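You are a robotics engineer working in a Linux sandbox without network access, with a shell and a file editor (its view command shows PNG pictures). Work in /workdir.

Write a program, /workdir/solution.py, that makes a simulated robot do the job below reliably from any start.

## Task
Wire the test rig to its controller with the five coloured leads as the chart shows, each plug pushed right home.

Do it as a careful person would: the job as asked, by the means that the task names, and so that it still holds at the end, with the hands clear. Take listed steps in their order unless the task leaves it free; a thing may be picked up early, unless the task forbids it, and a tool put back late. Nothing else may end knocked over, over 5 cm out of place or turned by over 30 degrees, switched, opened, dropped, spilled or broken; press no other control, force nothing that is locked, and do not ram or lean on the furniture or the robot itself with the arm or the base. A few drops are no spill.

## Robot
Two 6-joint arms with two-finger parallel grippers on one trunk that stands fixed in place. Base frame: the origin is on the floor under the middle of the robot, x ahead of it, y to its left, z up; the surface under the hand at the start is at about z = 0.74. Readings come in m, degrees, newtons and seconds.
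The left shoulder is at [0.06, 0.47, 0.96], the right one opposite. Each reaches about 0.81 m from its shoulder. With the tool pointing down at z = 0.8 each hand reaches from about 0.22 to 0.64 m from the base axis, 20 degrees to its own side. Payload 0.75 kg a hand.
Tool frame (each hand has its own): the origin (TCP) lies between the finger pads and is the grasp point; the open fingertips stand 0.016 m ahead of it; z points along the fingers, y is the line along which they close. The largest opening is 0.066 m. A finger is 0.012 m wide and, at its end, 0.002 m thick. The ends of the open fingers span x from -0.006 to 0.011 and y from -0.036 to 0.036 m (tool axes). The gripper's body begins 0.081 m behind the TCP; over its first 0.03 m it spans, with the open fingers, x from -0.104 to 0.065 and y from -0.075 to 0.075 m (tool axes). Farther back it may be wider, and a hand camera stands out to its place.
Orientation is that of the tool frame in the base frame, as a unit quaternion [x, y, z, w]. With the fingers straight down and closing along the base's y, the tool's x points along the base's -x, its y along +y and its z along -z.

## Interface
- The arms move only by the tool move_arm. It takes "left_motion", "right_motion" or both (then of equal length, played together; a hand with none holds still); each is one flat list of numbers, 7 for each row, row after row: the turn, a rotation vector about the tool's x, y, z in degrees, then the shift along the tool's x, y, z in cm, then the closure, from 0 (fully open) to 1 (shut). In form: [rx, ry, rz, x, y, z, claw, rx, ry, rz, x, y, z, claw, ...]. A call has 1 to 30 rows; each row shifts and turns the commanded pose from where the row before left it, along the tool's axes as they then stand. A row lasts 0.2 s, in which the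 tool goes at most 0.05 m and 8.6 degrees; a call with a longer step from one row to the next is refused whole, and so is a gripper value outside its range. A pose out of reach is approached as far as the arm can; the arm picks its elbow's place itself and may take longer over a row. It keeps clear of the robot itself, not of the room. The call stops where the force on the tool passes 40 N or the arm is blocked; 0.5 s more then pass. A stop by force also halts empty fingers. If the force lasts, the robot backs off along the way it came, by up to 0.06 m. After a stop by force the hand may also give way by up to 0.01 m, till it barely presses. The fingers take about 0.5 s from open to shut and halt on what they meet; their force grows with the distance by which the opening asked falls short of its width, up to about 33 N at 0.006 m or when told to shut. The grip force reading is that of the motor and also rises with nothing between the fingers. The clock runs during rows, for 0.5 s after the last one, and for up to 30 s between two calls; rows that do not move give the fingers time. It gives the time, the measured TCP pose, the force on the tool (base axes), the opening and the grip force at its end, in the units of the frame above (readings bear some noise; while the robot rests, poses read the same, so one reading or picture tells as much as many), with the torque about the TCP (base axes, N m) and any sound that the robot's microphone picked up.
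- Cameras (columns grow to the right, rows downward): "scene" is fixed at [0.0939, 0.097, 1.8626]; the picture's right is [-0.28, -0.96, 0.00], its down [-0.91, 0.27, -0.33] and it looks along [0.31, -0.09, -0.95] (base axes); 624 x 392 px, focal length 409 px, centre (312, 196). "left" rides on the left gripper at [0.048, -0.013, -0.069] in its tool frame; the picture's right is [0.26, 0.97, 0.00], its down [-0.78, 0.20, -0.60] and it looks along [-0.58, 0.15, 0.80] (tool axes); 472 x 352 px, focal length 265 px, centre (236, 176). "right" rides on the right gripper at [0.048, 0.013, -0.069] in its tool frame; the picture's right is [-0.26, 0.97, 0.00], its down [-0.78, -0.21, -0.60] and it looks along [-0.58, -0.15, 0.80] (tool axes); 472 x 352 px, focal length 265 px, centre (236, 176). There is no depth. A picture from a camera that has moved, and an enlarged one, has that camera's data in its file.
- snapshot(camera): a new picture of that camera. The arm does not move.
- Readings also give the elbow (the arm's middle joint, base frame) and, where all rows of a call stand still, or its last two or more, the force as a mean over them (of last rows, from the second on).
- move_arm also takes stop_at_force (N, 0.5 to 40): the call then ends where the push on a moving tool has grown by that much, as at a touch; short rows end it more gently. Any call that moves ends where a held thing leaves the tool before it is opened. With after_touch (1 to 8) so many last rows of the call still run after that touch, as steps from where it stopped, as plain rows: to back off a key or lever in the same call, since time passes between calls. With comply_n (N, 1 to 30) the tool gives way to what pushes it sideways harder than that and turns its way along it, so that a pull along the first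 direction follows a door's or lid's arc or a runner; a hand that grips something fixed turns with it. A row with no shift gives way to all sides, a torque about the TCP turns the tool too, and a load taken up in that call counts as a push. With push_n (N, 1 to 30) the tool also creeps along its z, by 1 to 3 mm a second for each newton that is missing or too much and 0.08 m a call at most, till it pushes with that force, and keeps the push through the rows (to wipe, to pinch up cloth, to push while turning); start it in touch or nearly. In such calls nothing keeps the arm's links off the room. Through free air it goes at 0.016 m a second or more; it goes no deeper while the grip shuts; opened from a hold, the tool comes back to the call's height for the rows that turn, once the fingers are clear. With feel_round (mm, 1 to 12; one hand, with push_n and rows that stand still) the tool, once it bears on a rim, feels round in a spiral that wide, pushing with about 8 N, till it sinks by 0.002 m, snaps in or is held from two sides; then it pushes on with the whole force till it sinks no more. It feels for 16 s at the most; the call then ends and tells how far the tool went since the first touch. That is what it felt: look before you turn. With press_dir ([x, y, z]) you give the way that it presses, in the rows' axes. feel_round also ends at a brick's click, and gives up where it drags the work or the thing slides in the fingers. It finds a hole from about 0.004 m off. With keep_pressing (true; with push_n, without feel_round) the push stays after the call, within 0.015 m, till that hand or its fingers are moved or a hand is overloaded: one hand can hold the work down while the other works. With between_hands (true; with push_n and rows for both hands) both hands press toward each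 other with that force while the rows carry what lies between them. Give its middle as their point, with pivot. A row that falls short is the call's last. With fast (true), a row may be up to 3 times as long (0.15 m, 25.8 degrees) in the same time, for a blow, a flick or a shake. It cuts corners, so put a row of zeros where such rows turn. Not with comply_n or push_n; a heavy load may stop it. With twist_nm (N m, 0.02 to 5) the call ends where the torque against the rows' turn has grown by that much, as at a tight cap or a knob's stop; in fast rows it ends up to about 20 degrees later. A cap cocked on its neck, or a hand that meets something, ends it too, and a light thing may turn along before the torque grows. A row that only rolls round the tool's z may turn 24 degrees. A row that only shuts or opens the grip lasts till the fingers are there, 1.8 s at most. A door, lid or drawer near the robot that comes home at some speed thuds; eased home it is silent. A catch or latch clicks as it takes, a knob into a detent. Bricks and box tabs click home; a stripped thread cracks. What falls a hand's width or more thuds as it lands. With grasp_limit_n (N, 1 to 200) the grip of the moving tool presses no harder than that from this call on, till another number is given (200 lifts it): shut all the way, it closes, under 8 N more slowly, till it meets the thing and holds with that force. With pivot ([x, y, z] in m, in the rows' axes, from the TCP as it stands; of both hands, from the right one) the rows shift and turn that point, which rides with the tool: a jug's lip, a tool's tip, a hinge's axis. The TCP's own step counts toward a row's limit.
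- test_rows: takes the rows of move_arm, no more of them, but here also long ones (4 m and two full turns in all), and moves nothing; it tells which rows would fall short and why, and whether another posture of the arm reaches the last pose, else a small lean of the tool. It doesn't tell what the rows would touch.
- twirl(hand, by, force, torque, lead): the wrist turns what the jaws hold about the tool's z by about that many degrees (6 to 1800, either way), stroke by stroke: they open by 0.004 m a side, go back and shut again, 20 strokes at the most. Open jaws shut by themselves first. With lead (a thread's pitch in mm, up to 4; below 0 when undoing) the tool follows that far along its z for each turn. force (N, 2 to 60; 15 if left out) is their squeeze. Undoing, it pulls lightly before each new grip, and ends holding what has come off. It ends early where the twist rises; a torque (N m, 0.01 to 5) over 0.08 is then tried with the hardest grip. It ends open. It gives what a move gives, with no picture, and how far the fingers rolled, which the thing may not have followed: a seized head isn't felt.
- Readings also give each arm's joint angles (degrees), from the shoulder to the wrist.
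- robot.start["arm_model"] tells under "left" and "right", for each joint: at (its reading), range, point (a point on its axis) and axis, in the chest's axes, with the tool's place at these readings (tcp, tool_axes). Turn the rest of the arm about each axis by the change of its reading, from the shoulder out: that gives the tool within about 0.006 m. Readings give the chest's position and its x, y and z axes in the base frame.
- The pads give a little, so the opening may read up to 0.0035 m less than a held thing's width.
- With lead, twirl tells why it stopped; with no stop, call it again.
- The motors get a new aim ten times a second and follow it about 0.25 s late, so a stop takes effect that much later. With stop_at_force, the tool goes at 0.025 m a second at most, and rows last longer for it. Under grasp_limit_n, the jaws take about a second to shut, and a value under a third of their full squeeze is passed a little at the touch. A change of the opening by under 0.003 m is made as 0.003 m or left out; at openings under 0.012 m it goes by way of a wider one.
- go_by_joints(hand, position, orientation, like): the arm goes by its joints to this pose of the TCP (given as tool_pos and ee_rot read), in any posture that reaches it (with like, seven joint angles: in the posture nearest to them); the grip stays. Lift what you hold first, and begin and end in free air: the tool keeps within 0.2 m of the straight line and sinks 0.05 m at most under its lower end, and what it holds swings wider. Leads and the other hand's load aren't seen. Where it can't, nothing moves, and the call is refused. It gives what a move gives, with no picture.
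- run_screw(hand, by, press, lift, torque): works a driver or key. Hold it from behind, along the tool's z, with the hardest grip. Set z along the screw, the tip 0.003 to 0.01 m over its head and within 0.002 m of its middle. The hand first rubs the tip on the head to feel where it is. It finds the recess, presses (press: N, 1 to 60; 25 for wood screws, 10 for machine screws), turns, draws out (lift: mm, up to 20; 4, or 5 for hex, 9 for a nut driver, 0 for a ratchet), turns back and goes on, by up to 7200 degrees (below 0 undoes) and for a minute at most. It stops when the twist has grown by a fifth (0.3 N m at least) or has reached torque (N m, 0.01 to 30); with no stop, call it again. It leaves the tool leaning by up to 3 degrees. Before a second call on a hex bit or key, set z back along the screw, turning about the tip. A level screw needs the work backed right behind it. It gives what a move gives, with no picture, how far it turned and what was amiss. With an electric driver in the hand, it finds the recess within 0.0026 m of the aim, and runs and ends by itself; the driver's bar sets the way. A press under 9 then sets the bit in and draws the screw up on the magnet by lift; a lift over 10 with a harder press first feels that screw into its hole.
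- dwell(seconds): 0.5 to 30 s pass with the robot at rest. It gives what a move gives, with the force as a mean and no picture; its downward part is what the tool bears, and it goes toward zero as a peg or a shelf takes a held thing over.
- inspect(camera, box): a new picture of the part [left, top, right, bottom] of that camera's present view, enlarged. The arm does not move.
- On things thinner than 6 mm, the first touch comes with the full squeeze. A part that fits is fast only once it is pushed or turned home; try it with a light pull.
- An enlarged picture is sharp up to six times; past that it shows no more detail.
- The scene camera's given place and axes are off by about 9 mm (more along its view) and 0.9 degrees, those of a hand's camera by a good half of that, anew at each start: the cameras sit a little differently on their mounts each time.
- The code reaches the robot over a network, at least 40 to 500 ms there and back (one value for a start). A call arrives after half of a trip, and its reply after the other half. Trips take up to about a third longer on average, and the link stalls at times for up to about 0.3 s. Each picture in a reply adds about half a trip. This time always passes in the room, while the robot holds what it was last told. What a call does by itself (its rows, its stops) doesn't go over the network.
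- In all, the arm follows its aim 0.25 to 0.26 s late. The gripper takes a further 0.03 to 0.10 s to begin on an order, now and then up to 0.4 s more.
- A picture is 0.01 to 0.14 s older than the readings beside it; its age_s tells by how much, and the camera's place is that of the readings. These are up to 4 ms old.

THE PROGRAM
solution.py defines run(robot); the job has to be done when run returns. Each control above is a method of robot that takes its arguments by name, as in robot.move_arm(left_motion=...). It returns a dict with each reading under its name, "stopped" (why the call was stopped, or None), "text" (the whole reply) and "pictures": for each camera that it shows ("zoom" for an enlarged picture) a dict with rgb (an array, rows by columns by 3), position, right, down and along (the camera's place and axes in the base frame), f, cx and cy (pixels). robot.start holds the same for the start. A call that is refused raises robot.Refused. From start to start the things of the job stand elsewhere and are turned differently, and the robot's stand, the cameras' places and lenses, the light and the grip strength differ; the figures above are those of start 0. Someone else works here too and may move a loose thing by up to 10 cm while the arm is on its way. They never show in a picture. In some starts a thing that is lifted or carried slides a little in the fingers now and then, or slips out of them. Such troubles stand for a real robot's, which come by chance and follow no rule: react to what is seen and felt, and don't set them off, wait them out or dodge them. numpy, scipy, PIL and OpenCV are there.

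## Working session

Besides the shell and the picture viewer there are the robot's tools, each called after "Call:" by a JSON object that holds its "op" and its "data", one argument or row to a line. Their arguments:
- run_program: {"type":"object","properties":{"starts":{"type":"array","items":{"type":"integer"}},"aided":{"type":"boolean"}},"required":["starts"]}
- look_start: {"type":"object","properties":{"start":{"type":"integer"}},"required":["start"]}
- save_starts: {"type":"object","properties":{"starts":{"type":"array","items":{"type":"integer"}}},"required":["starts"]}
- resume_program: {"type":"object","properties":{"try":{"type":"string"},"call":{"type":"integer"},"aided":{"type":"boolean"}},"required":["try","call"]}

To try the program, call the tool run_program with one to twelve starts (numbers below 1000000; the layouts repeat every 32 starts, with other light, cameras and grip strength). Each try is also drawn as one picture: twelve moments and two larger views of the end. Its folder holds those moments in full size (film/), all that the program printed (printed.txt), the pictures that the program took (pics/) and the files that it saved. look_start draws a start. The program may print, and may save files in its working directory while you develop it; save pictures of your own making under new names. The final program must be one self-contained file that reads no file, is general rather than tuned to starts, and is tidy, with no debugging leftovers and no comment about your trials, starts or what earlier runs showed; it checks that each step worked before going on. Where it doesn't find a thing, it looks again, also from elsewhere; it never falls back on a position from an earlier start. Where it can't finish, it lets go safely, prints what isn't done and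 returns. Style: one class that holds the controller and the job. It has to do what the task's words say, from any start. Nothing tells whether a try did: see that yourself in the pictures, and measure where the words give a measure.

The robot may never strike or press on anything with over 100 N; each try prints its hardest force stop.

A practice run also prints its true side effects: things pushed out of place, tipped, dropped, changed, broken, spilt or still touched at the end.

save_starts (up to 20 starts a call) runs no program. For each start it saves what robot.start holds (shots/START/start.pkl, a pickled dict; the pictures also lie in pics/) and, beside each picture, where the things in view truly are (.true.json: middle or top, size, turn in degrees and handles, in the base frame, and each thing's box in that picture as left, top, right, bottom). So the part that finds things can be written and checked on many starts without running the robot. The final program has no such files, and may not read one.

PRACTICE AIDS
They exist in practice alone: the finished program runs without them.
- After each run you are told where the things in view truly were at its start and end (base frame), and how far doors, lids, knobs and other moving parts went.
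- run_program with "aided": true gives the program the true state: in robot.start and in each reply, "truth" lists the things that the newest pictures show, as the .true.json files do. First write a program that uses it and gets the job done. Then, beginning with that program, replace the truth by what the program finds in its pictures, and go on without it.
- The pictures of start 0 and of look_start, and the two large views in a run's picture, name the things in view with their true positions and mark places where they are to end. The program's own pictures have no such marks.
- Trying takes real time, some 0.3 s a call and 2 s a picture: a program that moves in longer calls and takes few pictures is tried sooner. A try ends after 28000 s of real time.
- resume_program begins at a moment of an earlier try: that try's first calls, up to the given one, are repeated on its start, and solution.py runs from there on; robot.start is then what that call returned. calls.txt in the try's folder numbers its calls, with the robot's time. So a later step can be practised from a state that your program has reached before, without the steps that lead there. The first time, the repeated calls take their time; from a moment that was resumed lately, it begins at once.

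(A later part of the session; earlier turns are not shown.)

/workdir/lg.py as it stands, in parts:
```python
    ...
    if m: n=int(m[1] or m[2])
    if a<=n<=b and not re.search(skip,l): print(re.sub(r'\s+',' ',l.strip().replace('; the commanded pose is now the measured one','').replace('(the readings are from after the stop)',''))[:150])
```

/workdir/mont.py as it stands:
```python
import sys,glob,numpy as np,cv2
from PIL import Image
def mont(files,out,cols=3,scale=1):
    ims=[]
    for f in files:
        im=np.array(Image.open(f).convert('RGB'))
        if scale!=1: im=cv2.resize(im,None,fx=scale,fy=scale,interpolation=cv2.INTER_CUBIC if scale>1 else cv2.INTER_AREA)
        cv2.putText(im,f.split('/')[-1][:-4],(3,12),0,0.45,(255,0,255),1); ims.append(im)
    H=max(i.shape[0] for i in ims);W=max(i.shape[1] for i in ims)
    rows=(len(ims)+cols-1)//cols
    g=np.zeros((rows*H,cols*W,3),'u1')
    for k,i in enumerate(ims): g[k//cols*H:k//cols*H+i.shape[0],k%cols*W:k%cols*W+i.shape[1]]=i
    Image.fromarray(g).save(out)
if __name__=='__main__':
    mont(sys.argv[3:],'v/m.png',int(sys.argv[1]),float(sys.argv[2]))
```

Call:
{"op": "run_program", "data": {
  "starts": [3016,3017,3018,3019,3021,3022,3023,3025,3026,3027,3029,3032]
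}}

```text
start 3016: the program ran to its end; ended at 412 s after 353 calls; force stops 9, the hardest at 40 N; side effects: none; picture: runs/037_start3016/film.png
truly, at the start (base frame, m): red lead middle [0.365, -0.055, 0.743]; red plug middle [0.364, 0.295, 0.748], turned 4.0 degrees; red plug middle [0.35, -0.405, 0.748], turned 3.0 degrees; black lead middle [0.265, -0.041, 0.743]; black plug middle [0.266, 0.285, 0.748], turned 1.0 degrees; black plug middle [0.264, -0.368, 0.748], turned 1.0 degrees; yellow lead middle [0.528, -0.056, 0.743]; yellow plug middle [0.512, 0.268, 0.748], turned 4.0 degrees; yellow plug middle [0.544, -0.379, 0.748], turned 7.0 degrees; green lead middle [0.336, 0.05, 0.743]; green plug middle [0.375, 0.406, 0.748], turned -5.0 degrees; green plug middle [0.33, -0.31, 0.748], turned -6.0 degrees; blue lead middle [0.435, 0.091, 0.743]; blue plug middle [0.461, 0.427, 0.748], turned -3.0 degrees; blue plug middle [0.408, -0.244, 0.748], turned -3.0 degrees
truly, at the end (base frame, m): red lead middle [0.401, 0.162, 0.757]; red plug middle [0.532, 0.41, 0.79], turned -86.0 degrees; red plug middle [0.531, -0.035, 0.79], turned -89.0 degrees; black lead middle [0.401, 0.127, 0.762]; black plug middle [0.531, 0.345, 0.79], turned -87.0 degrees; black plug middle [0.532, -0.095, 0.79], turned -91.0 degrees; yellow lead middle [0.432, 0.005, 0.756]; yellow plug middle [0.529, 0.254, 0.79], turned 97.0 degrees; yellow plug middle [0.529, -0.235, 0.79], turned 84.0 degrees; green lead middle [0.405, -0.029, 0.759]; green plug middle [0.529, 0.18, 0.79], turned -94.0 degrees; green plug middle [0.529, -0.295, 0.79], turned 71.0 degrees; blue lead middle [0.41, 0.02, 0.758]; blue plug middle [0.529, 0.105, 0.791], turned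 -100.0 degrees; blue plug middle [0.529, -0.175, 0.79], turned 98.0 degrees

gaps [0.3, 0.2, 0.5, 0.2, 0.0, 0.5, 0.6, 0.5, 0.5, 0.1] real 650

start 3017: the program ran to its end; ended at 615 s after 527 calls; force stops 8, the hardest at 40 N; side effects: none; picture: runs/037_start3017/film.png
truly, at the start (base frame, m): red lead middle [0.496, 0.155, 0.743]; red plug middle [0.498, 0.491, 0.748], turned 17.0 degrees; red plug middle [0.526, -0.179, 0.748], turned 7.0 degrees; black lead middle [0.316, -0.023, 0.743]; black plug middle [0.354, 0.301, 0.748], turned -6.0 degrees; black plug middle [0.277, -0.348, 0.748], turned -6.0 degrees; yellow lead middle [0.51, 0.057, 0.744]; yellow plug middle [0.486, 0.374, 0.748], turned 1.0 degrees; yellow plug middle [0.512, -0.262, 0.748], turned 6.0 degrees; green lead middle [0.416, 0.165, 0.743]; green plug middle [0.405, 0.525, 0.748], turned 3.0 degrees; green plug middle [0.443, -0.194, 0.748], turned 4.0 degrees; blue lead middle [0.452, -0.018, 0.743]; blue plug middle [0.433, 0.318, 0.748], turned 7.0 degrees; blue plug middle [0.473, -0.353, 0.748], turned 6.0 degrees
truly, at the end (base frame, m): red lead middle [0.446, 0.178, 0.757]; red plug middle [0.531, 0.41, 0.79], turned 88.0 degrees; red plug middle [0.531, -0.035, 0.79], turned -89.0 degrees; black lead middle [0.407, 0.135, 0.761]; black plug middle [0.531, 0.345, 0.79], turned -55.0 degrees; black plug middle [0.531, -0.095, 0.79], turned -93.0 degrees; yellow lead middle [0.443, 0.025, 0.758]; yellow plug middle [0.529, 0.255, 0.79], turned 90.0 degrees; yellow plug middle [0.529, -0.235, 0.79], turned 81.0 degrees; green lead middle [0.4, -0.036, 0.76]; green plug middle [0.529, 0.18, 0.79], turned -84.0 degrees; green plug middle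 [0.529, -0.295, 0.791], turned -90.0 degrees; blue lead middle [0.472, -0.016, 0.761]; blue plug middle [0.529, 0.105, 0.79], turned -98.0 degrees; blue plug middle [0.529, -0.175, 0.789], turned 103.0 degrees
right hand, red lead: no plug lies where it was seen
right hand, green lead: the socket is empty
gaps [0.4, 0.2, 0.6, 0.2, 0.1, 0.6, 0.6, 1.2, 0.5, 1.1] real 1004

start 3018: the program ran to its end; ended at 460 s after 408 calls; force stops 9, the hardest at 40 N; side effects: none; picture: runs/037_start3018/film.png
truly, at the start (base frame, m): red lead middle [0.323, -0.067, 0.743]; red plug middle [0.407, 0.267, 0.748], turned 168.0 degrees; red plug middle [0.28, -0.408, 0.748], turned -10.0 degrees; black lead middle [0.278, 0.002, 0.743]; black plug middle [0.3, 0.328, 0.748], turned -3.0 degrees; black plug middle [0.256, -0.323, 0.748], turned -3.0 degrees; yellow lead middle [0.49, 0.028, 0.743]; yellow plug middle [0.488, 0.352, 0.748], turned 2.0 degrees; yellow plug middle [0.494, -0.297, 0.748], turned 2.0 degrees; green lead middle [0.355, 0.024, 0.743]; green plug middle [0.346, 0.383, 0.748], turned 2.0 degrees; green plug middle [0.37, -0.336, 0.748], turned 3.0 degrees; blue lead middle [0.44, 0.106, 0.743]; blue plug middle [0.451, 0.442, 0.748], turned -1.0 degrees; blue plug middle [0.429, -0.231, 0.748], turned -1.0 degrees
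truly, at the end (base frame, m): red lead middle [0.394, 0.183, 0.759]; red plug middle [0.531, 0.41, 0.79], turned 88.0 degrees; red plug middle [0.531, -0.035, 0.79], turned -90.0 degrees; black lead middle [0.404, 0.126, 0.762]; black plug middle [0.531, 0.345, 0.79], turned -90.0 degrees; black plug middle [0.531, -0.095, 0.79], turned -92.0 degrees; yellow lead middle [0.426, 0.01, 0.759]; yellow plug middle [0.529, 0.255, 0.791], turned 102.0 degrees; yellow plug middle [0.529, -0.235, 0.79], turned -35.0 degrees; green lead middle [0.397, -0.029, 0.759]; green plug middle [0.529, 0.18, 0.791], turned 171.0 degrees; green plug middle [0.529, -0.295, 0.79], turned -82.0 degrees; blue lead middle [0.374, -0.009, 0.757]; blue plug middle [0.529, 0.105, 0.79], turned -94.0 degrees; blue plug middle [0.529, -0.175, 0.79], turned 92.0 degrees

gaps [0.0, 0.4, 0.4, 0.3, 0.8, 0.5, 0.4, 0.4, 0.4, 0.3] real 724

start 3019: the program ran to its end; ended at 488 s after 377 calls; force stops 9, the hardest at 40 N; side effects: none; picture: runs/037_start3019/film.png
truly, at the start (base frame, m): red lead middle [0.333, -0.076, 0.743]; red plug middle [0.343, 0.273, 0.748], turned -8.0 degrees; red plug middle [0.332, -0.426, 0.748], turned 2.0 degrees; black lead middle [0.307, 0.028, 0.744]; black plug middle [0.336, 0.351, 0.748], turned 172.0 degrees; black plug middle [0.373, -0.275, 0.748], turned 39.0 degrees; yellow lead middle [0.421, 0.014, 0.743]; yellow plug middle [0.419, 0.338, 0.748], turned 2.0 degrees; yellow plug middle [0.424, -0.31, 0.748], turned 1.0 degrees; green lead middle [0.245, -0.141, 0.743]; green plug middle [0.265, 0.218, 0.748], turned -2.0 degrees; green plug middle [0.226, -0.501, 0.748], turned -1.0 degrees; blue lead middle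 [0.306, -0.072, 0.744]; blue plug middle [0.369, 0.259, 0.748], turned -9.0 degrees; blue plug middle [0.264, -0.404, 0.748], turned 4.0 degrees
truly, at the end (base frame, m): red lead middle [0.335, 0.138, 0.76]; red plug middle [0.481, 0.36, 0.79], turned -67.0 degrees; red plug middle [0.481, -0.085, 0.79], turned -93.0 degrees; black lead middle [0.353, 0.072, 0.761]; black plug middle [0.481, 0.295, 0.79], turned -89.0 degrees; black plug middle [0.481, -0.145, 0.79], turned -91.0 degrees; yellow lead middle [0.377, -0.041, 0.758]; yellow plug middle [0.479, 0.205, 0.79], turned 90.0 degrees; yellow plug middle [0.479, -0.285, 0.79], turned 90.0 degrees; green lead middle [0.336, -0.104, 0.759]; green plug middle [0.479, 0.13, 0.79], turned -89.0 degrees; green plug middle [0.479, -0.345, 0.79], turned -86.0 degrees; blue lead middle [0.349, -0.052, 0.757]; blue plug middle [0.479, 0.055, 0.79], turned -91.0 degrees; blue plug middle [0.479, -0.225, 0.79], turned 99.0 degrees

gaps [0.3, 0.5, 0.5, 0.9, 1.1, 0.2, 0.3, 0.6, 0.3, 0.3] real 732

start 3021: the program ran to its end; ended at 469 s after 391 calls; force stops 7, the hardest at 40 N; side effects: none; picture: runs/037_start3021/film.png
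truly, at the start (base frame, m): red lead middle [0.358, -0.047, 0.743]; red plug middle [0.357, 0.303, 0.748], turned -4.0 degrees; red plug middle [0.37, -0.397, 0.748], turned 3.0 degrees; black lead middle [0.263, -0.091, 0.743]; black plug middle [0.257, 0.235, 0.748], turned 2.0 degrees; black plug middle [0.269, -0.418, 0.748], turned 2.0 degrees; yellow lead middle [0.421, -0.03, 0.743]; yellow plug middle [0.411, 0.294, 0.748], turned 3.0 degrees; yellow plug middle [0.432, -0.354, 0.748], turned 3.0 degrees; green lead middle [0.319, 0.108, 0.743]; green plug middle [0.364, 0.465, 0.748], turned -6.0 degrees; green plug middle [0.276, -0.25, 0.748], turned -5.0 degrees; blue lead middle [0.378, 0.037, 0.743]; blue plug middle [0.394, 0.373, 0.748], turned -2.0 degrees; blue plug middle [0.361, -0.299, 0.748], turned -17.0 degrees
truly, at the end (base frame, m): red lead middle [0.356, 0.155, 0.756]; red plug middle [0.481, 0.41, 0.79], turned -89.0 degrees; red plug middle [0.481, -0.035, 0.79], turned -88.0 degrees; black lead middle [0.352, 0.126, 0.762]; black plug middle [0.481, 0.345, 0.79], turned -89.0 degrees; black plug middle [0.481, -0.095, 0.79], turned 89.0 degrees; yellow lead middle [0.379, 0.012, 0.758]; yellow plug middle [0.479, 0.255, 0.79], turned 89.0 degrees; yellow plug middle [0.479, -0.235, 0.791], turned 81.0 degrees; green lead middle [0.336, -0.054, 0.76]; green plug middle [0.479, 0.18, 0.791], turned 154.0 degrees; green plug middle [0.479, -0.295, 0.79], turned 79.0 degrees; blue lead middle [0.349, 0.021, 0.759]; blue plug middle [0.479, 0.105, 0.79], turned -84.0 degrees; blue plug middle [0.479, -0.175, 0.79], turned -89.0 degrees

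gaps [0.8, 0.6, 0.2, 0.3, 0.1, 0.2, 0.0, 0.5, 0.1, 0.1] real 752

start 3022: the program ran to its end; ended at 498 s after 423 calls; force stops 3, the hardest at 40 N; side effects: none; picture: runs/037_start3022/film.png
truly, at the start (base frame, m): red lead middle [0.442, 0.071, 0.744]; red plug middle [0.415, 0.42, 0.748], turned 4.0 degrees; red plug middle [0.467, -0.279, 0.748], turned 3.0 degrees; black lead middle [0.282, -0.159, 0.743]; black plug middle [0.231, 0.163, 0.748], turned 10.0 degrees; black plug middle [0.334, -0.48, 0.748], turned 10.0 degrees; yellow lead middle [0.442, -0.143, 0.743]; yellow plug middle [0.463, 0.179, 0.748], turned 0.0 degrees; yellow plug middle [0.429, -0.464, 0.748], turned -1.0 degrees; green lead middle [0.31, -0.044, 0.743]; green plug middle [0.327, 0.316, 0.748], turned -2.0 degrees; green plug middle [0.295, -0.403, 0.748], turned 1.0 degrees; blue lead middle [0.402, -0.067, 0.743]; blue plug middle [0.44, 0.267, 0.748], turned -7.0 degrees; blue plug middle [0.365, -0.402, 0.748], turned -5.0 degrees
truly, at the end (base frame, m): red lead middle [0.413, 0.086, 0.755]; red plug middle [0.481, 0.31, 0.79], turned -87.0 degrees; red plug middle [0.481, -0.135, 0.79], turned 89.0 degrees; black lead middle [0.351, 0.027, 0.762]; black plug middle [0.481, 0.245, 0.79], turned -91.0 degrees; black plug middle [0.481, -0.195, 0.79], turned 85.0 degrees; yellow lead middle [0.379, -0.094, 0.76]; yellow plug middle [0.479, 0.155, 0.791], turned 100.0 degrees; yellow plug middle [0.479, -0.335, 0.791], turned 86.0 degrees; green lead middle [0.334, -0.148, 0.759]; green plug middle [0.479, 0.08, 0.79], turned 157.0 degrees; green plug middle [0.479, -0.395, 0.79], turned -90.0 degrees; blue lead middle [0.332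, -0.123, 0.759]; blue plug middle [0.479, 0.006, 0.79], turned -92.0 degrees; blue plug middle [0.479, -0.275, 0.79], turned 98.0 degrees

gaps [0.4, 0.5, 0.3, 0.1, 0.5, 0.3, -0.0, 0.4, 0.5, 0.6] real 756

start 3023: the program ran to its end; ended at 630 s after 415 calls; force stops 5, the hardest at 40 N; side effects: none; picture: runs/037_start3023/film.png
truly, at the start (base frame, m): red lead middle [0.413, 0.099, 0.743]; red plug middle [0.39, 0.449, 0.748], turned 5.0 degrees; red plug middle [0.435, -0.251, 0.748], turned 5.0 degrees; black lead middle [0.239, 0.023, 0.743]; black plug middle [0.231, 0.35, 0.748], turned 3.0 degrees; black plug middle [0.263, -0.301, 0.748], turned 14.0 degrees; yellow lead middle [0.359, -0.112, 0.744]; yellow plug middle [0.4, 0.208, 0.748], turned 5.0 degrees; yellow plug middle [0.327, -0.433, 0.748], turned -5.0 degrees; green lead middle [0.276, -0.015, 0.743]; green plug middle [0.313, 0.342, 0.748], turned -3.0 degrees; green plug middle [0.237, -0.371, 0.748], turned 2.0 degrees; blue lead middle [0.379, -0.005, 0.743]; blue plug middle [0.357, 0.326, 0.748], turned 2.0 degrees; blue plug middle [0.401, -0.335, 0.748], turned -1.0 degrees
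truly, at the end (base frame, m): red lead middle [0.346, 0.136, 0.755]; red plug middle [0.481, 0.36, 0.79], turned -25.0 degrees; red plug middle [0.481, -0.085, 0.79], turned 90.0 degrees; black lead middle [0.352, 0.078, 0.762]; black plug middle [0.481, 0.295, 0.79], turned -90.0 degrees; black plug middle [0.481, -0.145, 0.79], turned -94.0 degrees; yellow lead middle [0.371, -0.041, 0.765]; yellow plug middle [0.479, 0.205, 0.79], turned -101.0 degrees; yellow plug middle [0.479, -0.285, 0.791], turned 29.0 degrees; green lead middle [0.336, -0.105, 0.759]; green plug middle [0.479, 0.13, 0.791], turned -107.0 degrees; green plug middle [0.479, -0.345, 0.79], turned -90.0 degrees; blue lead middle [0.325, -0.061, 0.757]; blue plug middle [0.479, 0.055, 0.79], turned -96.0 degrees; blue plug middle [0.479, -0.225, 0.79], turned 37.0 degrees

gaps [0.9, 0.7, 0.4, 0.3, 0.5, 0.9, 0.6, 0.6, 0.4, 0.7] real 841

start 3025: the program ran to its end; ended at 474 s after 434 calls; force stops 12, the hardest at 40 N; side effects: none; picture: runs/037_start3025/film.png
truly, at the start (base frame, m): red lead middle [0.487, -0.074, 0.743]; red plug middle [0.482, 0.276, 0.748], turned 2.0 degrees; red plug middle [0.49, -0.425, 0.748], turned 2.0 degrees; black lead middle [0.4, 0.148, 0.743]; black plug middle [0.397, 0.475, 0.748], turned 2.0 degrees; black plug middle [0.404, -0.178, 0.748], turned 2.0 degrees; yellow lead middle [0.511, 0.039, 0.743]; yellow plug middle [0.519, 0.363, 0.748], turned 0.0 degrees; yellow plug middle [0.504, -0.285, 0.748], turned 0.0 degrees; green lead middle [0.301, 0.039, 0.743]; green plug middle [0.282, 0.399, 0.748], turned 4.0 degrees; green plug middle [0.32, -0.321, 0.748], turned 4.0 degrees; blue lead middle [0.429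, 0.025, 0.743]; blue plug middle [0.407, 0.361, 0.748], turned 5.0 degrees; blue plug middle [0.451, -0.31, 0.748], turned 5.0 degrees
truly, at the end (base frame, m): red lead middle [0.397, 0.175, 0.758]; red plug middle [0.531, 0.41, 0.79], turned 88.0 degrees; red plug middle [0.531, -0.035, 0.79], turned -91.0 degrees; black lead middle [0.403, 0.126, 0.761]; black plug middle [0.531, 0.345, 0.79], turned -69.0 degrees; black plug middle [0.531, -0.095, 0.79], turned -91.0 degrees; yellow lead middle [0.427, 0.014, 0.759]; yellow plug middle [0.529, 0.255, 0.79], turned -96.0 degrees; yellow plug middle [0.529, -0.235, 0.79], turned -73.0 degrees; green lead middle [0.386, -0.053, 0.759]; green plug middle [0.529, 0.18, 0.79], turned -87.0 degrees; green plug middle [0.529, -0.295, 0.791], turned 61.0 degrees; blue lead middle [0.413, -0.014, 0.755]; blue plug middle [0.529, 0.105, 0.79], turned -89.0 degrees; blue plug middle [0.529, -0.175, 0.79], turned 36.0 degrees

gaps [0.5, 0.7, 0.4, 0.3, 0.3, 0.7, 0.6, 0.4, 0.3, -0.0] real 771

start 3026: the program ran to its end; ended at 406 s after 333 calls; force stops 8, the hardest at 40 N; side effects: none; picture: runs/037_start3026/film.png
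truly, at the start (base frame, m): red lead middle [0.376, -0.055, 0.743]; red plug middle [0.395, 0.295, 0.748], turned -2.0 degrees; red plug middle [0.355, -0.405, 0.748], turned -2.0 degrees; black lead middle [0.291, 0.099, 0.743]; black plug middle [0.281, 0.425, 0.748], turned 3.0 degrees; black plug middle [0.301, -0.227, 0.748], turned 3.0 degrees; yellow lead middle [0.488, -0.028, 0.743]; yellow plug middle [0.487, 0.296, 0.748], turned 1.0 degrees; yellow plug middle [0.489, -0.352, 0.748], turned 1.0 degrees; green lead middle [0.33, 0.057, 0.743]; green plug middle [0.316, 0.417, 0.748], turned 3.0 degrees; green plug middle [0.344, -0.303, 0.748], turned 3.0 degrees; blue lead middle [0.435, 0.101, 0.743]; blue plug middle [0.427, 0.437, 0.748], turned 2.0 degrees; blue plug middle [0.442, -0.235, 0.748], turned 2.0 degrees
truly, at the end (base frame, m): red lead middle [0.393, 0.173, 0.757]; red plug middle [0.531, 0.41, 0.79], turned -90.0 degrees; red plug middle [0.531, -0.035, 0.79], turned -90.0 degrees; black lead middle [0.4, 0.127, 0.764]; black plug middle [0.531, 0.345, 0.79], turned -90.0 degrees; black plug middle [0.531, -0.095, 0.79], turned -87.0 degrees; yellow lead middle [0.431, 0.01, 0.758]; yellow plug middle [0.529, 0.255, 0.79], turned 95.0 degrees; yellow plug middle [0.529, -0.235, 0.791], turned 66.0 degrees; green lead middle [0.388, -0.055, 0.759]; green plug middle [0.529, 0.18, 0.79], turned -112.0 degrees; green plug middle [0.529, -0.295, 0.79], turned -87.0 degrees; blue lead middle [0.4, 0.021, 0.759]; blue plug middle [0.529, 0.105, 0.79], turned -91.0 degrees; blue plug middle [0.529, -0.175, 0.789], turned 116.0 degrees

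gaps [0.6, 0.4, 0.4, 0.3, 0.3, 0.3, 0.5, 0.8, 0.2, 0.2] real 648

start 3027: the program ran to its end; ended at 426 s after 368 calls; force stops 5, the hardest at 40 N; side effects: none; picture: runs/037_start3027/film.png
truly, at the start (base frame, m): red lead middle [0.254, -0.187, 0.743]; red plug middle [0.211, 0.16, 0.748], turned 3.0 degrees; red plug middle [0.282, -0.536, 0.748], turned 8.0 degrees; black lead middle [0.232, -0.036, 0.743]; black plug middle [0.236, 0.289, 0.748], turned 5.0 degrees; black plug middle [0.228, -0.358, 0.748], turned 17.0 degrees; yellow lead middle [0.424, 0.004, 0.743]; yellow plug middle [0.429, 0.328, 0.748], turned 0.0 degrees; yellow plug middle [0.418, -0.321, 0.748], turned 0.0 degrees; green lead middle [0.309, -0.073, 0.743]; green plug middle [0.292, 0.286, 0.748], turned 4.0 degrees; green plug middle [0.328, -0.433, 0.748], turned 4.0 degrees; blue lead middle [0.35, -0.173, 0.743]; blue plug middle [0.355, 0.163, 0.748], turned 0.0 degrees; blue plug middle [0.344, -0.509, 0.748], turned 0.0 degrees
truly, at the end (base frame, m): red lead middle [0.339, 0.069, 0.76]; red plug middle [0.481, 0.31, 0.79], turned -88.0 degrees; red plug middle [0.481, -0.135, 0.79], turned 79.0 degrees; black lead middle [0.355, 0.036, 0.761]; black plug middle [0.481, 0.245, 0.79], turned -89.0 degrees; black plug middle [0.481, -0.195, 0.79], turned -91.0 degrees; yellow lead middle [0.376, -0.091, 0.761]; yellow plug middle [0.479, 0.155, 0.79], turned 92.0 degrees; yellow plug middle [0.479, -0.335, 0.79], turned 86.0 degrees; green lead middle [0.34, -0.157, 0.756]; green plug middle [0.479, 0.08, 0.79], turned -81.0 degrees; green plug middle [0.479, -0.395, 0.79], turned -85.0 degrees; blue lead middle [0.402, -0.145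, 0.76]; blue plug middle [0.479, 0.006, 0.79], turned -95.0 degrees; blue plug middle [0.479, -0.275, 0.79], turned 70.0 degrees

gaps [0.8, 0.9, 0.5, 0.0, 0.3, 0.2, 0.4, 0.3, 0.2, 0.4] real 644

start 3029: the program ran to its end; ended at 613 s after 520 calls; force stops 5, the hardest at 40 N; side effects: none; picture: runs/037_start3029/film.png
truly, at the start (base frame, m): red lead middle [0.326, -0.017, 0.743]; red plug middle [0.328, 0.333, 0.748], turned 1.0 degrees; red plug middle [0.323, -0.367, 0.748], turned 1.0 degrees; black lead middle [0.226, -0.085, 0.743]; black plug middle [0.225, 0.241, 0.748], turned 1.0 degrees; black plug middle [0.227, -0.412, 0.748], turned 1.0 degrees; yellow lead middle [0.439, 0.044, 0.744]; yellow plug middle [0.414, 0.35, 0.748], turned 16.0 degrees; yellow plug middle [0.375, -0.26, 0.748], turned -4.0 degrees; green lead middle [0.276, -0.088, 0.743]; green plug middle [0.281, 0.272, 0.748], turned 0.0 degrees; green plug middle [0.272, -0.448, 0.748], turned 0.0 degrees; blue lead middle [0.422, -0.132, 0.743]; blue plug middle [0.377, 0.191, 0.748], turned -3.0 degrees; blue plug middle [0.468, -0.454, 0.748], turned -2.0 degrees
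truly, at the end (base frame, m): red lead middle [0.336, 0.137, 0.758]; red plug middle [0.481, 0.36, 0.79], turned -90.0 degrees; red plug middle [0.481, -0.085, 0.79], turned -97.0 degrees; black lead middle [0.352, 0.076, 0.763]; black plug middle [0.481, 0.295, 0.79], turned 91.0 degrees; black plug middle [0.481, -0.145, 0.79], turned 86.0 degrees; yellow lead middle [0.375, -0.04, 0.761]; yellow plug middle [0.479, 0.205, 0.79], turned 98.0 degrees; yellow plug middle [0.479, -0.285, 0.79], turned -87.0 degrees; green lead middle [0.337, -0.106, 0.759]; green plug middle [0.479, 0.13, 0.79], turned -96.0 degrees; green plug middle [0.479, -0.345, 0.79], turned 13.0 degrees; blue lead middle [0.409, -0.092, 0.758]; blue plug middle [0.479, 0.055, 0.79], turned -89.0 degrees; blue plug middle [0.479, -0.226, 0.791], turned 86.0 degrees

gaps [1.0, 0.7, 0.5, 0.4, 0.3, 0.2, -0.1, 0.3, 0.0, 0.0] real 859

start 3032: the program ran to its end; ended at 635 s after 540 calls; force stops 5, the hardest at 40 N; side effects: none; picture: runs/037_start3032/film.png
truly, at the start (base frame, m): red lead middle [0.393, -0.027, 0.743]; red plug middle [0.436, 0.319, 0.748], turned -7.0 degrees; red plug middle [0.348, -0.372, 0.748], turned -6.0 degrees; black lead middle [0.23, 0.158, 0.743]; black plug middle [0.236, 0.484, 0.748], turned 0.0 degrees; black plug middle [0.223, -0.169, 0.748], turned 0.0 degrees; yellow lead middle [0.465, 0.142, 0.743]; yellow plug middle [0.469, 0.466, 0.748], turned 0.0 degrees; yellow plug middle [0.461, -0.182, 0.748], turned 0.0 degrees; green lead middle [0.334, 0.183, 0.743]; green plug middle [0.319, 0.543, 0.748], turned 4.0 degrees; green plug middle [0.352, -0.177, 0.748], turned 4.0 degrees; blue lead middle [0.388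, 0.028, 0.744]; blue plug middle [0.359, 0.358, 0.748], turned 4.0 degrees; blue plug middle [0.402, -0.298, 0.748], turned -15.0 degrees
truly, at the end (base frame, m): red lead middle [0.35, 0.209, 0.76]; red plug middle [0.481, 0.46, 0.79], turned -90.0 degrees; red plug middle [0.481, 0.015, 0.79], turned -90.0 degrees; black lead middle [0.352, 0.175, 0.764]; black plug middle [0.481, 0.395, 0.79], turned -90.0 degrees; black plug middle [0.481, -0.045, 0.79], turned -91.0 degrees; yellow lead middle [0.375, 0.061, 0.758]; yellow plug middle [0.479, 0.305, 0.79], turned 90.0 degrees; yellow plug middle [0.479, -0.185, 0.79], turned -84.0 degrees; green lead middle [0.355, 0.023, 0.758]; green plug middle [0.479, 0.23, 0.79], turned -89.0 degrees; green plug middle [0.479, -0.245, 0.79], turned 44.0 degrees; blue lead middle [0.351, 0.052, 0.764]; blue plug middle [0.479, 0.155, 0.791], turned -82.0 degrees; blue plug middle [0.479, -0.125, 0.79], turned 91.0 degrees
left hand, red lead: the plug slipped from the fingers
left hand, blue lead: the socket is empty
gaps [0.4, 0.1, 0.2, 0.2, 0.1, 0.5, 0.5, 0.6, 0.4, 0.2] real 953
```

```bash
cd /workdir; for r in 3017 3032; do echo == $r; grep -B16 -A3 "socket is empty" runs/037_start$r/log.txt | sed 's/; the commanded pose is now the measured one//; s/(the readings are from after the stop)//' | tr -s ' ' | cut -c1-130; done; grep -B12 -A6 "slipped" runs/037_start3032/log.txt | tr -s ' ' | cut -c1-130; python3 k31.py 037 | cut -c1-200
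```

```text
== 3017
 [443] seat left blue 0.2
 [447] sight [539.8 -31.6 790.3] ypr [-0.2 0.3 0.5] hits 38 0
 [447] socket [540.5 -31.4 790.4] ypr [-0.2 0. 0. ] hits 39 0
 [447] seat right red 0.6
 [449] sight [541.1 -89.7 789.1] ypr [ -0. -0.2 -29.3] hits 36 3
 [449] socket [541.5 -90.5 790.4] ypr [-0.2 0. 0. ] hits 38 0
 [449] seat right black 0.5
 [451] sight [ 539.4 -170.5 790.1] ypr [-1.7 0.4 -8. ] hits 42 0
 [451] socket [ 540.4 -170.6 790.3] ypr [-0.2 0. 0. ] hits 38 0
 [451] seat right blue 1.0
 [453] sight [ 540.2 -230.7 790.3] ypr [-0.5 0. -3.5] hits 39 0
 [453] socket [ 540.7 -230.6 790.4] ypr [-0.2 0. 0. ] hits 39 0
 [453] seat right yellow 0.5
 [455] sight [ 540.1 -292.1 790.3] ypr [-0.2 0. 0. ] hits 0 39
 [457] sight [ 540.1 -292.1 790.3] ypr [-0.2 0. 0. ] hits 0 32
 [457] seat right green None
right hand, green lead: the socket is empty
 [462] loose False {'green': [(439, -206, -112)]}
== [462] t=535.1 green ('right', 438.8, -206.0, -112, 'space', 15.100000381469727)
 [465] sight [ 434.8 -205. 745.6] ypr [-108.9 6.4 -9.2] hits 28 6
== 3032
 [387] settle [-0. -0.6 0.3] [-0.1 0. -0. ] -> [-0. -0.6 0.3] [-0.1 0. -0. ] 0 calls F [-10.2, -9.9, 1.9]
 [387] press 2 [-12. 0.8 -0.3] [-10.2, -9.9, 1.9]
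 [388] press 6 [-6.2 0.5 0.3] [-18.4, -14.2, 4.4]
 [389] press 9 [-4. 0.4 0.5] [-22.4, -15.0, 3.9]
 [390] press 12 [-0.7 0.7 0.4] [-20.8, -9.9, 1.8]
 [391] press 14 [1. 1.1 0.1] [-25.8, -12.9, 3.6]
 [392] press 16 [1.2 1.4 0. ] [-33.0, -17.0, 4.4]
 STOP 393 stopped in row 1 (right hand): the force on the tool passed its limit at 40 N 
 [397] sight [ 499.4 -127. 789.8] ypr [-0.7 -0.1 -7.6] hits 40 0
 [397] socket [ 499.8 -127. 790. ] ypr [-0.6 0. -0. ] hits 39 0
 [397] seat right blue 0.4
 [402] loose False {}
 [433] loose True {}
 [436] sight [497.9 155.5 789.7] ypr [-0. 0. 0.] hits 0 38
 [438] sight [497.9 155.5 789.7] ypr [-0. 0. 0.] hits 0 29
 [438] seat left blue None
left hand, blue lead: the socket is empty
 [440] tug left [372. 382.3 747.4] [389.6 167.3 758.7] 128
 [443] settle [ 1.3 0.4 -3.2] [-0.1 -0.3 0.5] -> [-0.7 0.4 1.4] [-0.1 0.1 -0.3] 2 calls F [8.0, -8.6, -6.7]
 [444] gripped left 0.0029
 [47] settle [12. 2.7 -0.2] [0.7 0.2 0.4] -> [-0.5 0.1 1.3] [ 0.2 -0. -0.2] 1 calls F [-9.8, -0.8, 3.7]
 [48] held [460. 461.2 787.8] ypr [ 0.8 -1.2 -18.2] hits 34 13
 [48] socket [498. 460.4 790.1] ypr [-0. 0. -0.] hits 36 0
 [48] inhand [-13.6 0.2 22.1] 23.8 -20.0 0.0072
 [51] settle [ 1. 1.7 -0.1] [-0.2 -0. 0.2] -> [ 1. 1.7 -0.1] [-0.2 -0. 0.2] 0 calls F [-9.7, -0.8, 3.4]
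 [51] press 2 [-18. -1.7 0.1] [-9.7, -0.8, 3.4]
 [52] press 6 [-13. -1. -0.9] [-17.8, -2.6, 3.7]
 [53] press 9 [-12.5 -1.4 -1.5] [-20.1, -1.0, 2.6]
 [54] press 12 [-12.3 -1.2 -1.5] [-28.2, -2.7, 2.3]
 [55] press 14 [-10.3 -1. -0.4] [-27.0, -1.4, 3.1]
 [56] press 16 [-4.5 0.1 3.2] [-28.3, -1.8, 5.0]
 STOP 57 stopped in row 3 (left hand): the held thing left the tool; the commanded pose is now the measured one
left hand, red lead: the plug slipped from the fingers
 [58] insert right red
 [60] settle [9.9 3.1 6.9] [ 1.1 -0.6 0.2] -> [-1.6 -0.7 -3.3] [-0.4 0.4 0.2] 2 calls F [-7.5, -12.1, 2.5]
 [61] held [463.3 13. 793.2] ypr [-1.1 0.2 27.6] hits 44 5
 [61] socket [500.9 11.6 790. ] ypr [-0.6 0. -0. ] hits 39 0
 [61] inhand [-11.2 -0.2 18. ] 25.3 30.0 0.0081
 [64] settle [-0.1 0.8 0.4] [ 0.2 -0.1 -0.1] -> [-0.1 0.8 0.4] [ 0.2 -0.1 -0.1] 0 calls F [-10.9, -11.6, 3.7]
122
0373017 389 l red try 1 tilt 20.7 roll -0.0 held (-0.3, -4.1, 2.0, 37, 4) seat 5.2 stop [14.  -3.1 -0.1  1.4] [-30.7   2.4   4.3] free [-10.9   1.4]
0373018 206 l red try 1 tilt 24.2 roll -0.0 held (1.9, -0.8, 2.8, 35, 0) seat 4.5 stop [16.  -1.8 -0.6  0.2] [-34.1   1.    2.1] free [-10.1   1.2]
0373019 191 l black try 1 tilt 27.4 roll -0.0 held (2.7, 2.5, -0.4, 41, 11) seat 5.4 stop [14.  -5.  -0.7 -1. ] [-32.7   5.    5.8] free [-8.7  3.9]
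0373022 75 l red try 1 tilt 25.5 roll -0.0 held (1.8, 0.5, -1.5, 44, 1) seat 3.8  [17.  -1.7 -1.   0.2] [-32.5   5.7   3.1] free [-10.1   5.2]
0373023 48 l red try 1 tilt 24.4 roll -0.0 held (1.8, -0.8, 0.0, 36, 0) seat 4.8 stop [18.  -1.4 -0.6  0.5] [-36.8   3.9   3.8] free [-9.   3.3]
0373023 77 r red try 1 tilt 23.4 roll 0.0 held (0.9, -1.3, -1.5, 30, 11) seat 6.4 stop [16.  -5.   1.5  0.5] [-31.8 -18.6   2.8] free [-10.3 -12.7]
0373023 338 l black try 1 tilt 24.4 roll -0.0 held (0.2, -0.8, 0.1, 31, 13) seat 4.9  [21.   5.9 -1.8  1.5] [-33.9   6.7   0. ] free [-9.3  4.8]
0373025 64 r red try 1 tilt 22.1 roll 30.0 held (-1.2, -2.4, 28.9, 40, 6) seat 6.1 stop [12.  -5.2 -0.   0.1] [-22.9  -9.8   0.5] free [-10.4  -9.9]
0373032 48 l red try 1 tilt 23.8 roll -20.0 held (0.8, -1.2, -18.2, 34, 13) seat 99 stop [16.  -4.5  0.1  3.2] [-28.3  -1.8   5. ] free [-9.7 -0.8]
False 21.0 5 [11.2  13.42  0.  ] 17.8
False 22.5 12 [11.83 16.61  0.  ] 20.6
False 24.0 42 [11.19 13.94  0.  ] 21.200000000000003
False 25.5 14 [11.57 14.02  0.  ] 22.1
True 21.0 8 [13.12 15.51  0.25] 20.5
True 22.5 8 [13.5  17.26  0.25] 23.300000000000004
True 24.0 19 [13.68 16.07  0.16] 27.799999999999997
True 25.5 9 [12.11 13.2   0.11] 17.2
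True 27.0 5 [13.6 17.6  0.2] 24.000000000000004
```

```bash
cd /workdir && grep -n "^==\|seat\|lead:\|spot\|tug\|foul\|loose\|FAR" runs/037_start3017/log.txt | tr -s ' ' | cut -c1-170 | head -50; ls runs/037_start3017/scan*.jpg runs/037_start3032/scan*.jpg | tr '\n' ' '; python3 mont.py 2 0.7 runs/037_start3017/scan*.jpg
```

```text
3: [26] loose False {'red': [(491, 498, 105), (528, -192, -68)], 'black': [(273, -363, -98), (355, 313, 82)], 'yellow': [(483, 387, 90), (513, -279, -83)], 'green': [(401
4:== [26] t=36.5 yellow ('left', 482.6, 386.9, 90, 'space', 38.20000076293945) ('right', 512.5, -279.0, -83, 'space', 44.0)
17: [47] spot right [ 428.6 -255.6 747.4] -85
40: [77] seat left yellow 0.5
56: [95] seat right yellow 0.5
57: [101] loose False {'red': [(491, 498, 105), (518, -193, -60)], 'black': [(273, -363, -98), (355, 313, 82)], 'green': [(403, 537, 90), (439, -213, -90)], 'blue': [(473
58:== [101] t=121.3 red ('left', 490.7, 498.4, 105, 'space', 83.0) ('right', 518.1, -193.1, -60, 'space', 45.400001525878906)
66: [112] spot left [457.9 478.4 747.4] 100
80: [138] spot right [ 404.6 -154.8 747.4] -61
85:right hand, red lead: no plug lies where it was seen
86: [154] loose False {'red': [(441, 483, 120), (398, -173, -75)], 'black': [(273, -363, -98), (355, 313, 82)], 'green': [(403, 537, 90), (439, -209, -90)], 'blue': [(473
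87:== [154] t=189.5 blue ('left', 428.6, 330.7, 98, 'space', 29.399999618530273) ('right', 472.5, -369.0, -83, 'space', 110.69999694824219)
115: [193] seat left blue 0.0
131: [211] seat right blue 0.4
132: [217] loose False {'red': [(398, -173, -75), (441, 483, 120)], 'black': [(275, -361, -98), (355, 313, 82)], 'green': [(403, 537, 90), (439, -211, -90)]}
133:== [217] t=260.3 green ('left', 402.6, 536.9, 90, 'space', 9.600000381469727) ('right', 438.6, -211.1, -90, 'space', 13.300000190734863)
140: [226] spot left [425.9 531.4 747.4] 91
157: [259] foul 0.0
172: [274] seat left green 0.1
188: [292] seat right green 0.4
189: [298] loose False {'red': [(443, 483, 120), (391, -193, -83)], 'black': [(273, -363, -98), (355, 311, 82)]}
190:== [298] t=346.8 black ('left', 354.5, 310.7, 82, 'space', 91.30000305175781) ('right', 272.6, -363.0, -98, 'space', 177.6999969482422)
217: [334] seat left black 0.3
234: [351] seat right black 0.6
235: [357] loose False {'red': [(443, 483, 120), (387, -193, -90)]}
236:== [357] t=415.7 red ('left', 443.1, 482.9, 120, 'space', 126.4000015258789) ('right', 386.6, -193.1, -90, 'space', 13.300000190734863)
252: [386] foul 0.0
267: [401] seat left red 5.2
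277: [413] seat left red 0.7
293: [429] seat right red 0.7
297: [435] seat left red 0.7
300: [437] seat left black 0.3
303: [439] seat left yellow 0.4
306: [441] seat left green 0.2
309: [443] seat left blue 0.2
312: [447] seat right red 0.6
315: [449] seat right black 0.5
318: [451] seat right blue 1.0
321: [453] seat right yellow 0.5
324: [457] seat right green None
325:right hand, green lead: the socket is empty
326: [462] loose False {'green': [(439, -206, -112)]}
327:== [462] t=535.1 green ('right', 438.8, -206.0, -112, 'space', 15.100000381469727)
337: [482] foul 0.0
355: [500] seat right green 0.8
359: [505] seat left red 0.4
362: [507] seat left black 0.2
365: [509] seat left yellow 0.6
368: [511] seat left green 0.2
371: [513] seat left blue 0.1
runs/037_start3017/scan026.jpg runs/037_start3017/scan101.jpg runs/037_start3017/scan154.jpg runs/037_start3017/scan217.jpg runs/037_start3017/scan298.jpg runs/037_start3017/scan357.jpg runs/037_start3017/scan462.jpg runs/037_start3032/scan024.jpg runs/037_start3032/scan082.jpg runs/037_start3032/scan157.jpg runs/037_start3032/scan191.jpg runs/037_start3032/scan264.jpg runs/037_start3032/scan337.jpg runs/037_start3032/scan368.jpg runs/037_start3032/scan402.jpg runs/037_start3032/scan433.jpg runs/037_start3032/scan452.jpg 
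```

View /workdir/v/m.png

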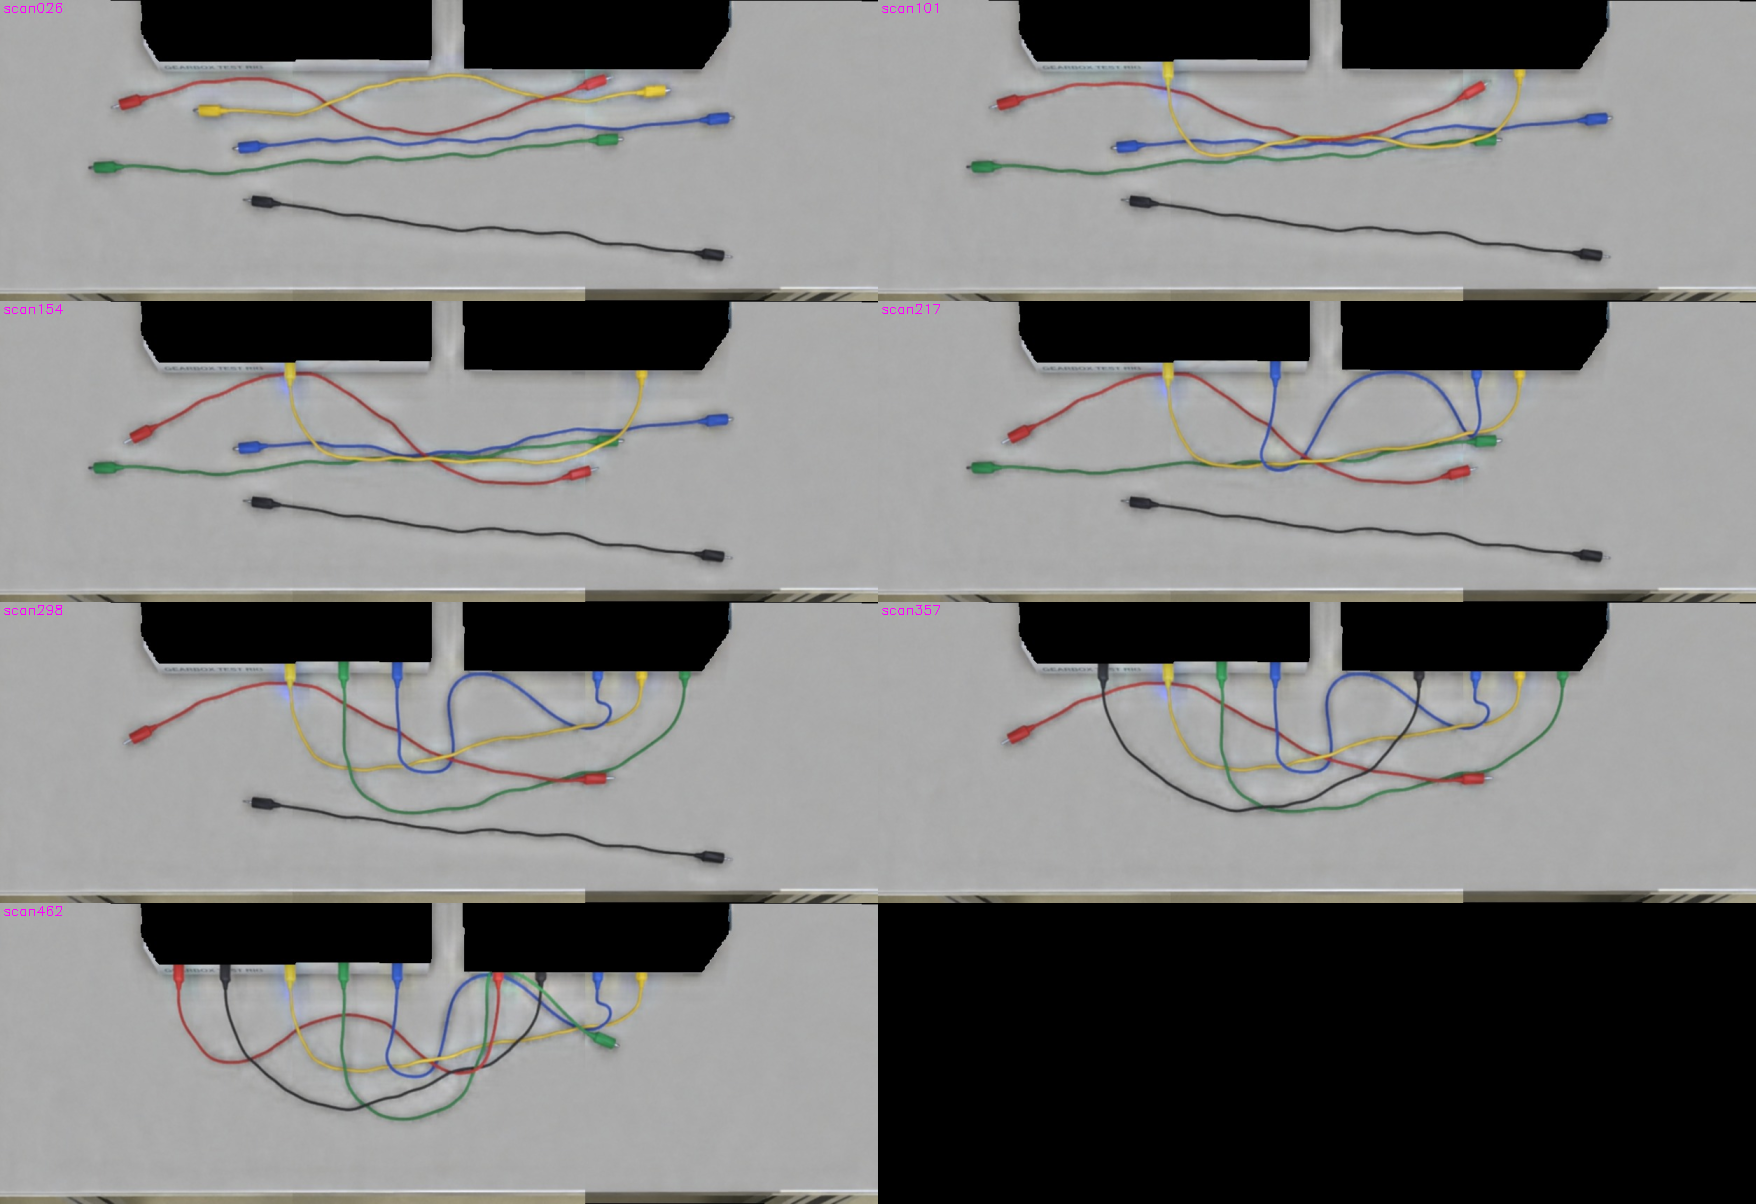

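```bash
cd /workdir && d=runs/037_start3017; sed -n 240,252p $d/log.txt | tr -s ' ' | cut -c1-130; sed -n 277,293p $d/log.txt | tr -s ' ' | cut -c1-130; python3 mont.py 3 0.9 $(ls $d/o*.jpg | awk -F'/o|_' '($3>=366 && $3<=386)||($3>413 && $3<=429)' | grep -v socket | head -8) runs/037_start3032/scan402.jpg
```

```text
 [364] settle [ 0.4 6.2 -10.9] [-0.3 -0.5 -0.2] -> [-0.8 -1.2 -0.3] [-0.1 0.3 -0.1] 2 calls F [4.2, -2.4, 4.4]
 [366] settle [-0.1 3.1 -5.8] [ 0.1 -0.3 -0.3] -> [-0.9 -0.2 0.1] [0.1 0. 0.3] 1 calls F [3.5, -1.9, 4.3]
 [367] gripped left 0.0146
 [369] sight [ 384.5 -189. 749.1] ypr [-88.2 1.5 6.4] hits 46 0
 [369] plan right (0.016, 0, 25.0, 0, 0.024, 0.0005) True 0.0 0.042
 [371] sight [ 385.2 -189.2 748.8] ypr [-88.3 2.1 5.2] hits 63 1
 [373] edge [ 384.5 -163.4 776.9] [ 384.5 -163.4 776.9] 0.0
 [377] settle [ 0. -4.3 -8.4] [-0.4 0.6 0.2] -> [0. 1.5 1.1] [ 0.1 -0.3 -0.2] 2 calls F [-0.1, -2.9, 3.3]
 [378] settle [0. 1.5 1.1] [ 0.1 -0.3 -0.2] -> [ 0.4 -0.2 0.3] [0.1 0. 0.3] 1 calls F [-9.4, -13.3, 3.5]
 [380] sight [ 385.4 -189.4 749.1] ypr [-88.5 2. 5.7] hits 71 2
 [382] settle [ 0.3 -2.9 -6.4] [-0.1 -0.1 0.1] -> [ 0.1 -0.5 -0.2] [-0.3 -0.2 0.1] 1 calls F [1.5, 3.6, 4.0]
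 [383] gripped right 0.0151
 [386] foul 0.0
 [413] seat left red 0.7
 [413] insert right red
 [415] settle [10.3 -2.5 -2.2] [-0.8 -0.2 0. ] -> [-0.1 -0.7 -0.2] [ 0. -0. -0.1] 2 calls F [-10.9, -10.4, 2.8]
 [416] held [503. -31.6 790.7] ypr [ 0.2 -0.5 20.7] hits 29 15
 [416] socket [541.1 -32.7 790.9] ypr [-0.2 0. 0. ] hits 32 0
 [416] inhand [-13.4 -0. 18. ] 24.4 20.0 0.0114
 [419] settle [0.7 0.9 1.3] [ 0.3 -0.1 -0. ] -> [0.7 0.9 1.3] [ 0.3 -0.1 -0. ] 0 calls F [-12.4, -12.0, 3.7]
 [419] press 2 [-17.7 -0.8 -1.3] [-12.4, -12.0, 3.7]
 [420] press 6 [-11.7 1.9 0.2] [-15.5, -12.1, 1.6]
 [421] press 9 [-8.9 2. 0. ] [-18.4, -12.0, 1.5]
 [422] press 12 [-6. 1.1 0.7] [-20.4, -9.6, 1.6]
 [423] press 14 [-4.5 1.8 0.1] [-23.8, -9.1, 3.1]
 [424] press 16 [-1.2 1.4 0.8] [-26.3, -9.8, 1.1]
 STOP 425 stopped in row 2 (right hand): the force on the tool passed its limit at 40 N (the readings are from after the stop); th
 [429] sight [540.3 -31.4 790.3] ypr [-0.1 0.3 -0.1] hits 38 0
 [429] socket [541. -31.3 790.4] ypr [-0.2 0. -0. ] hits 38 0
 [429] seat right red 0.7
```

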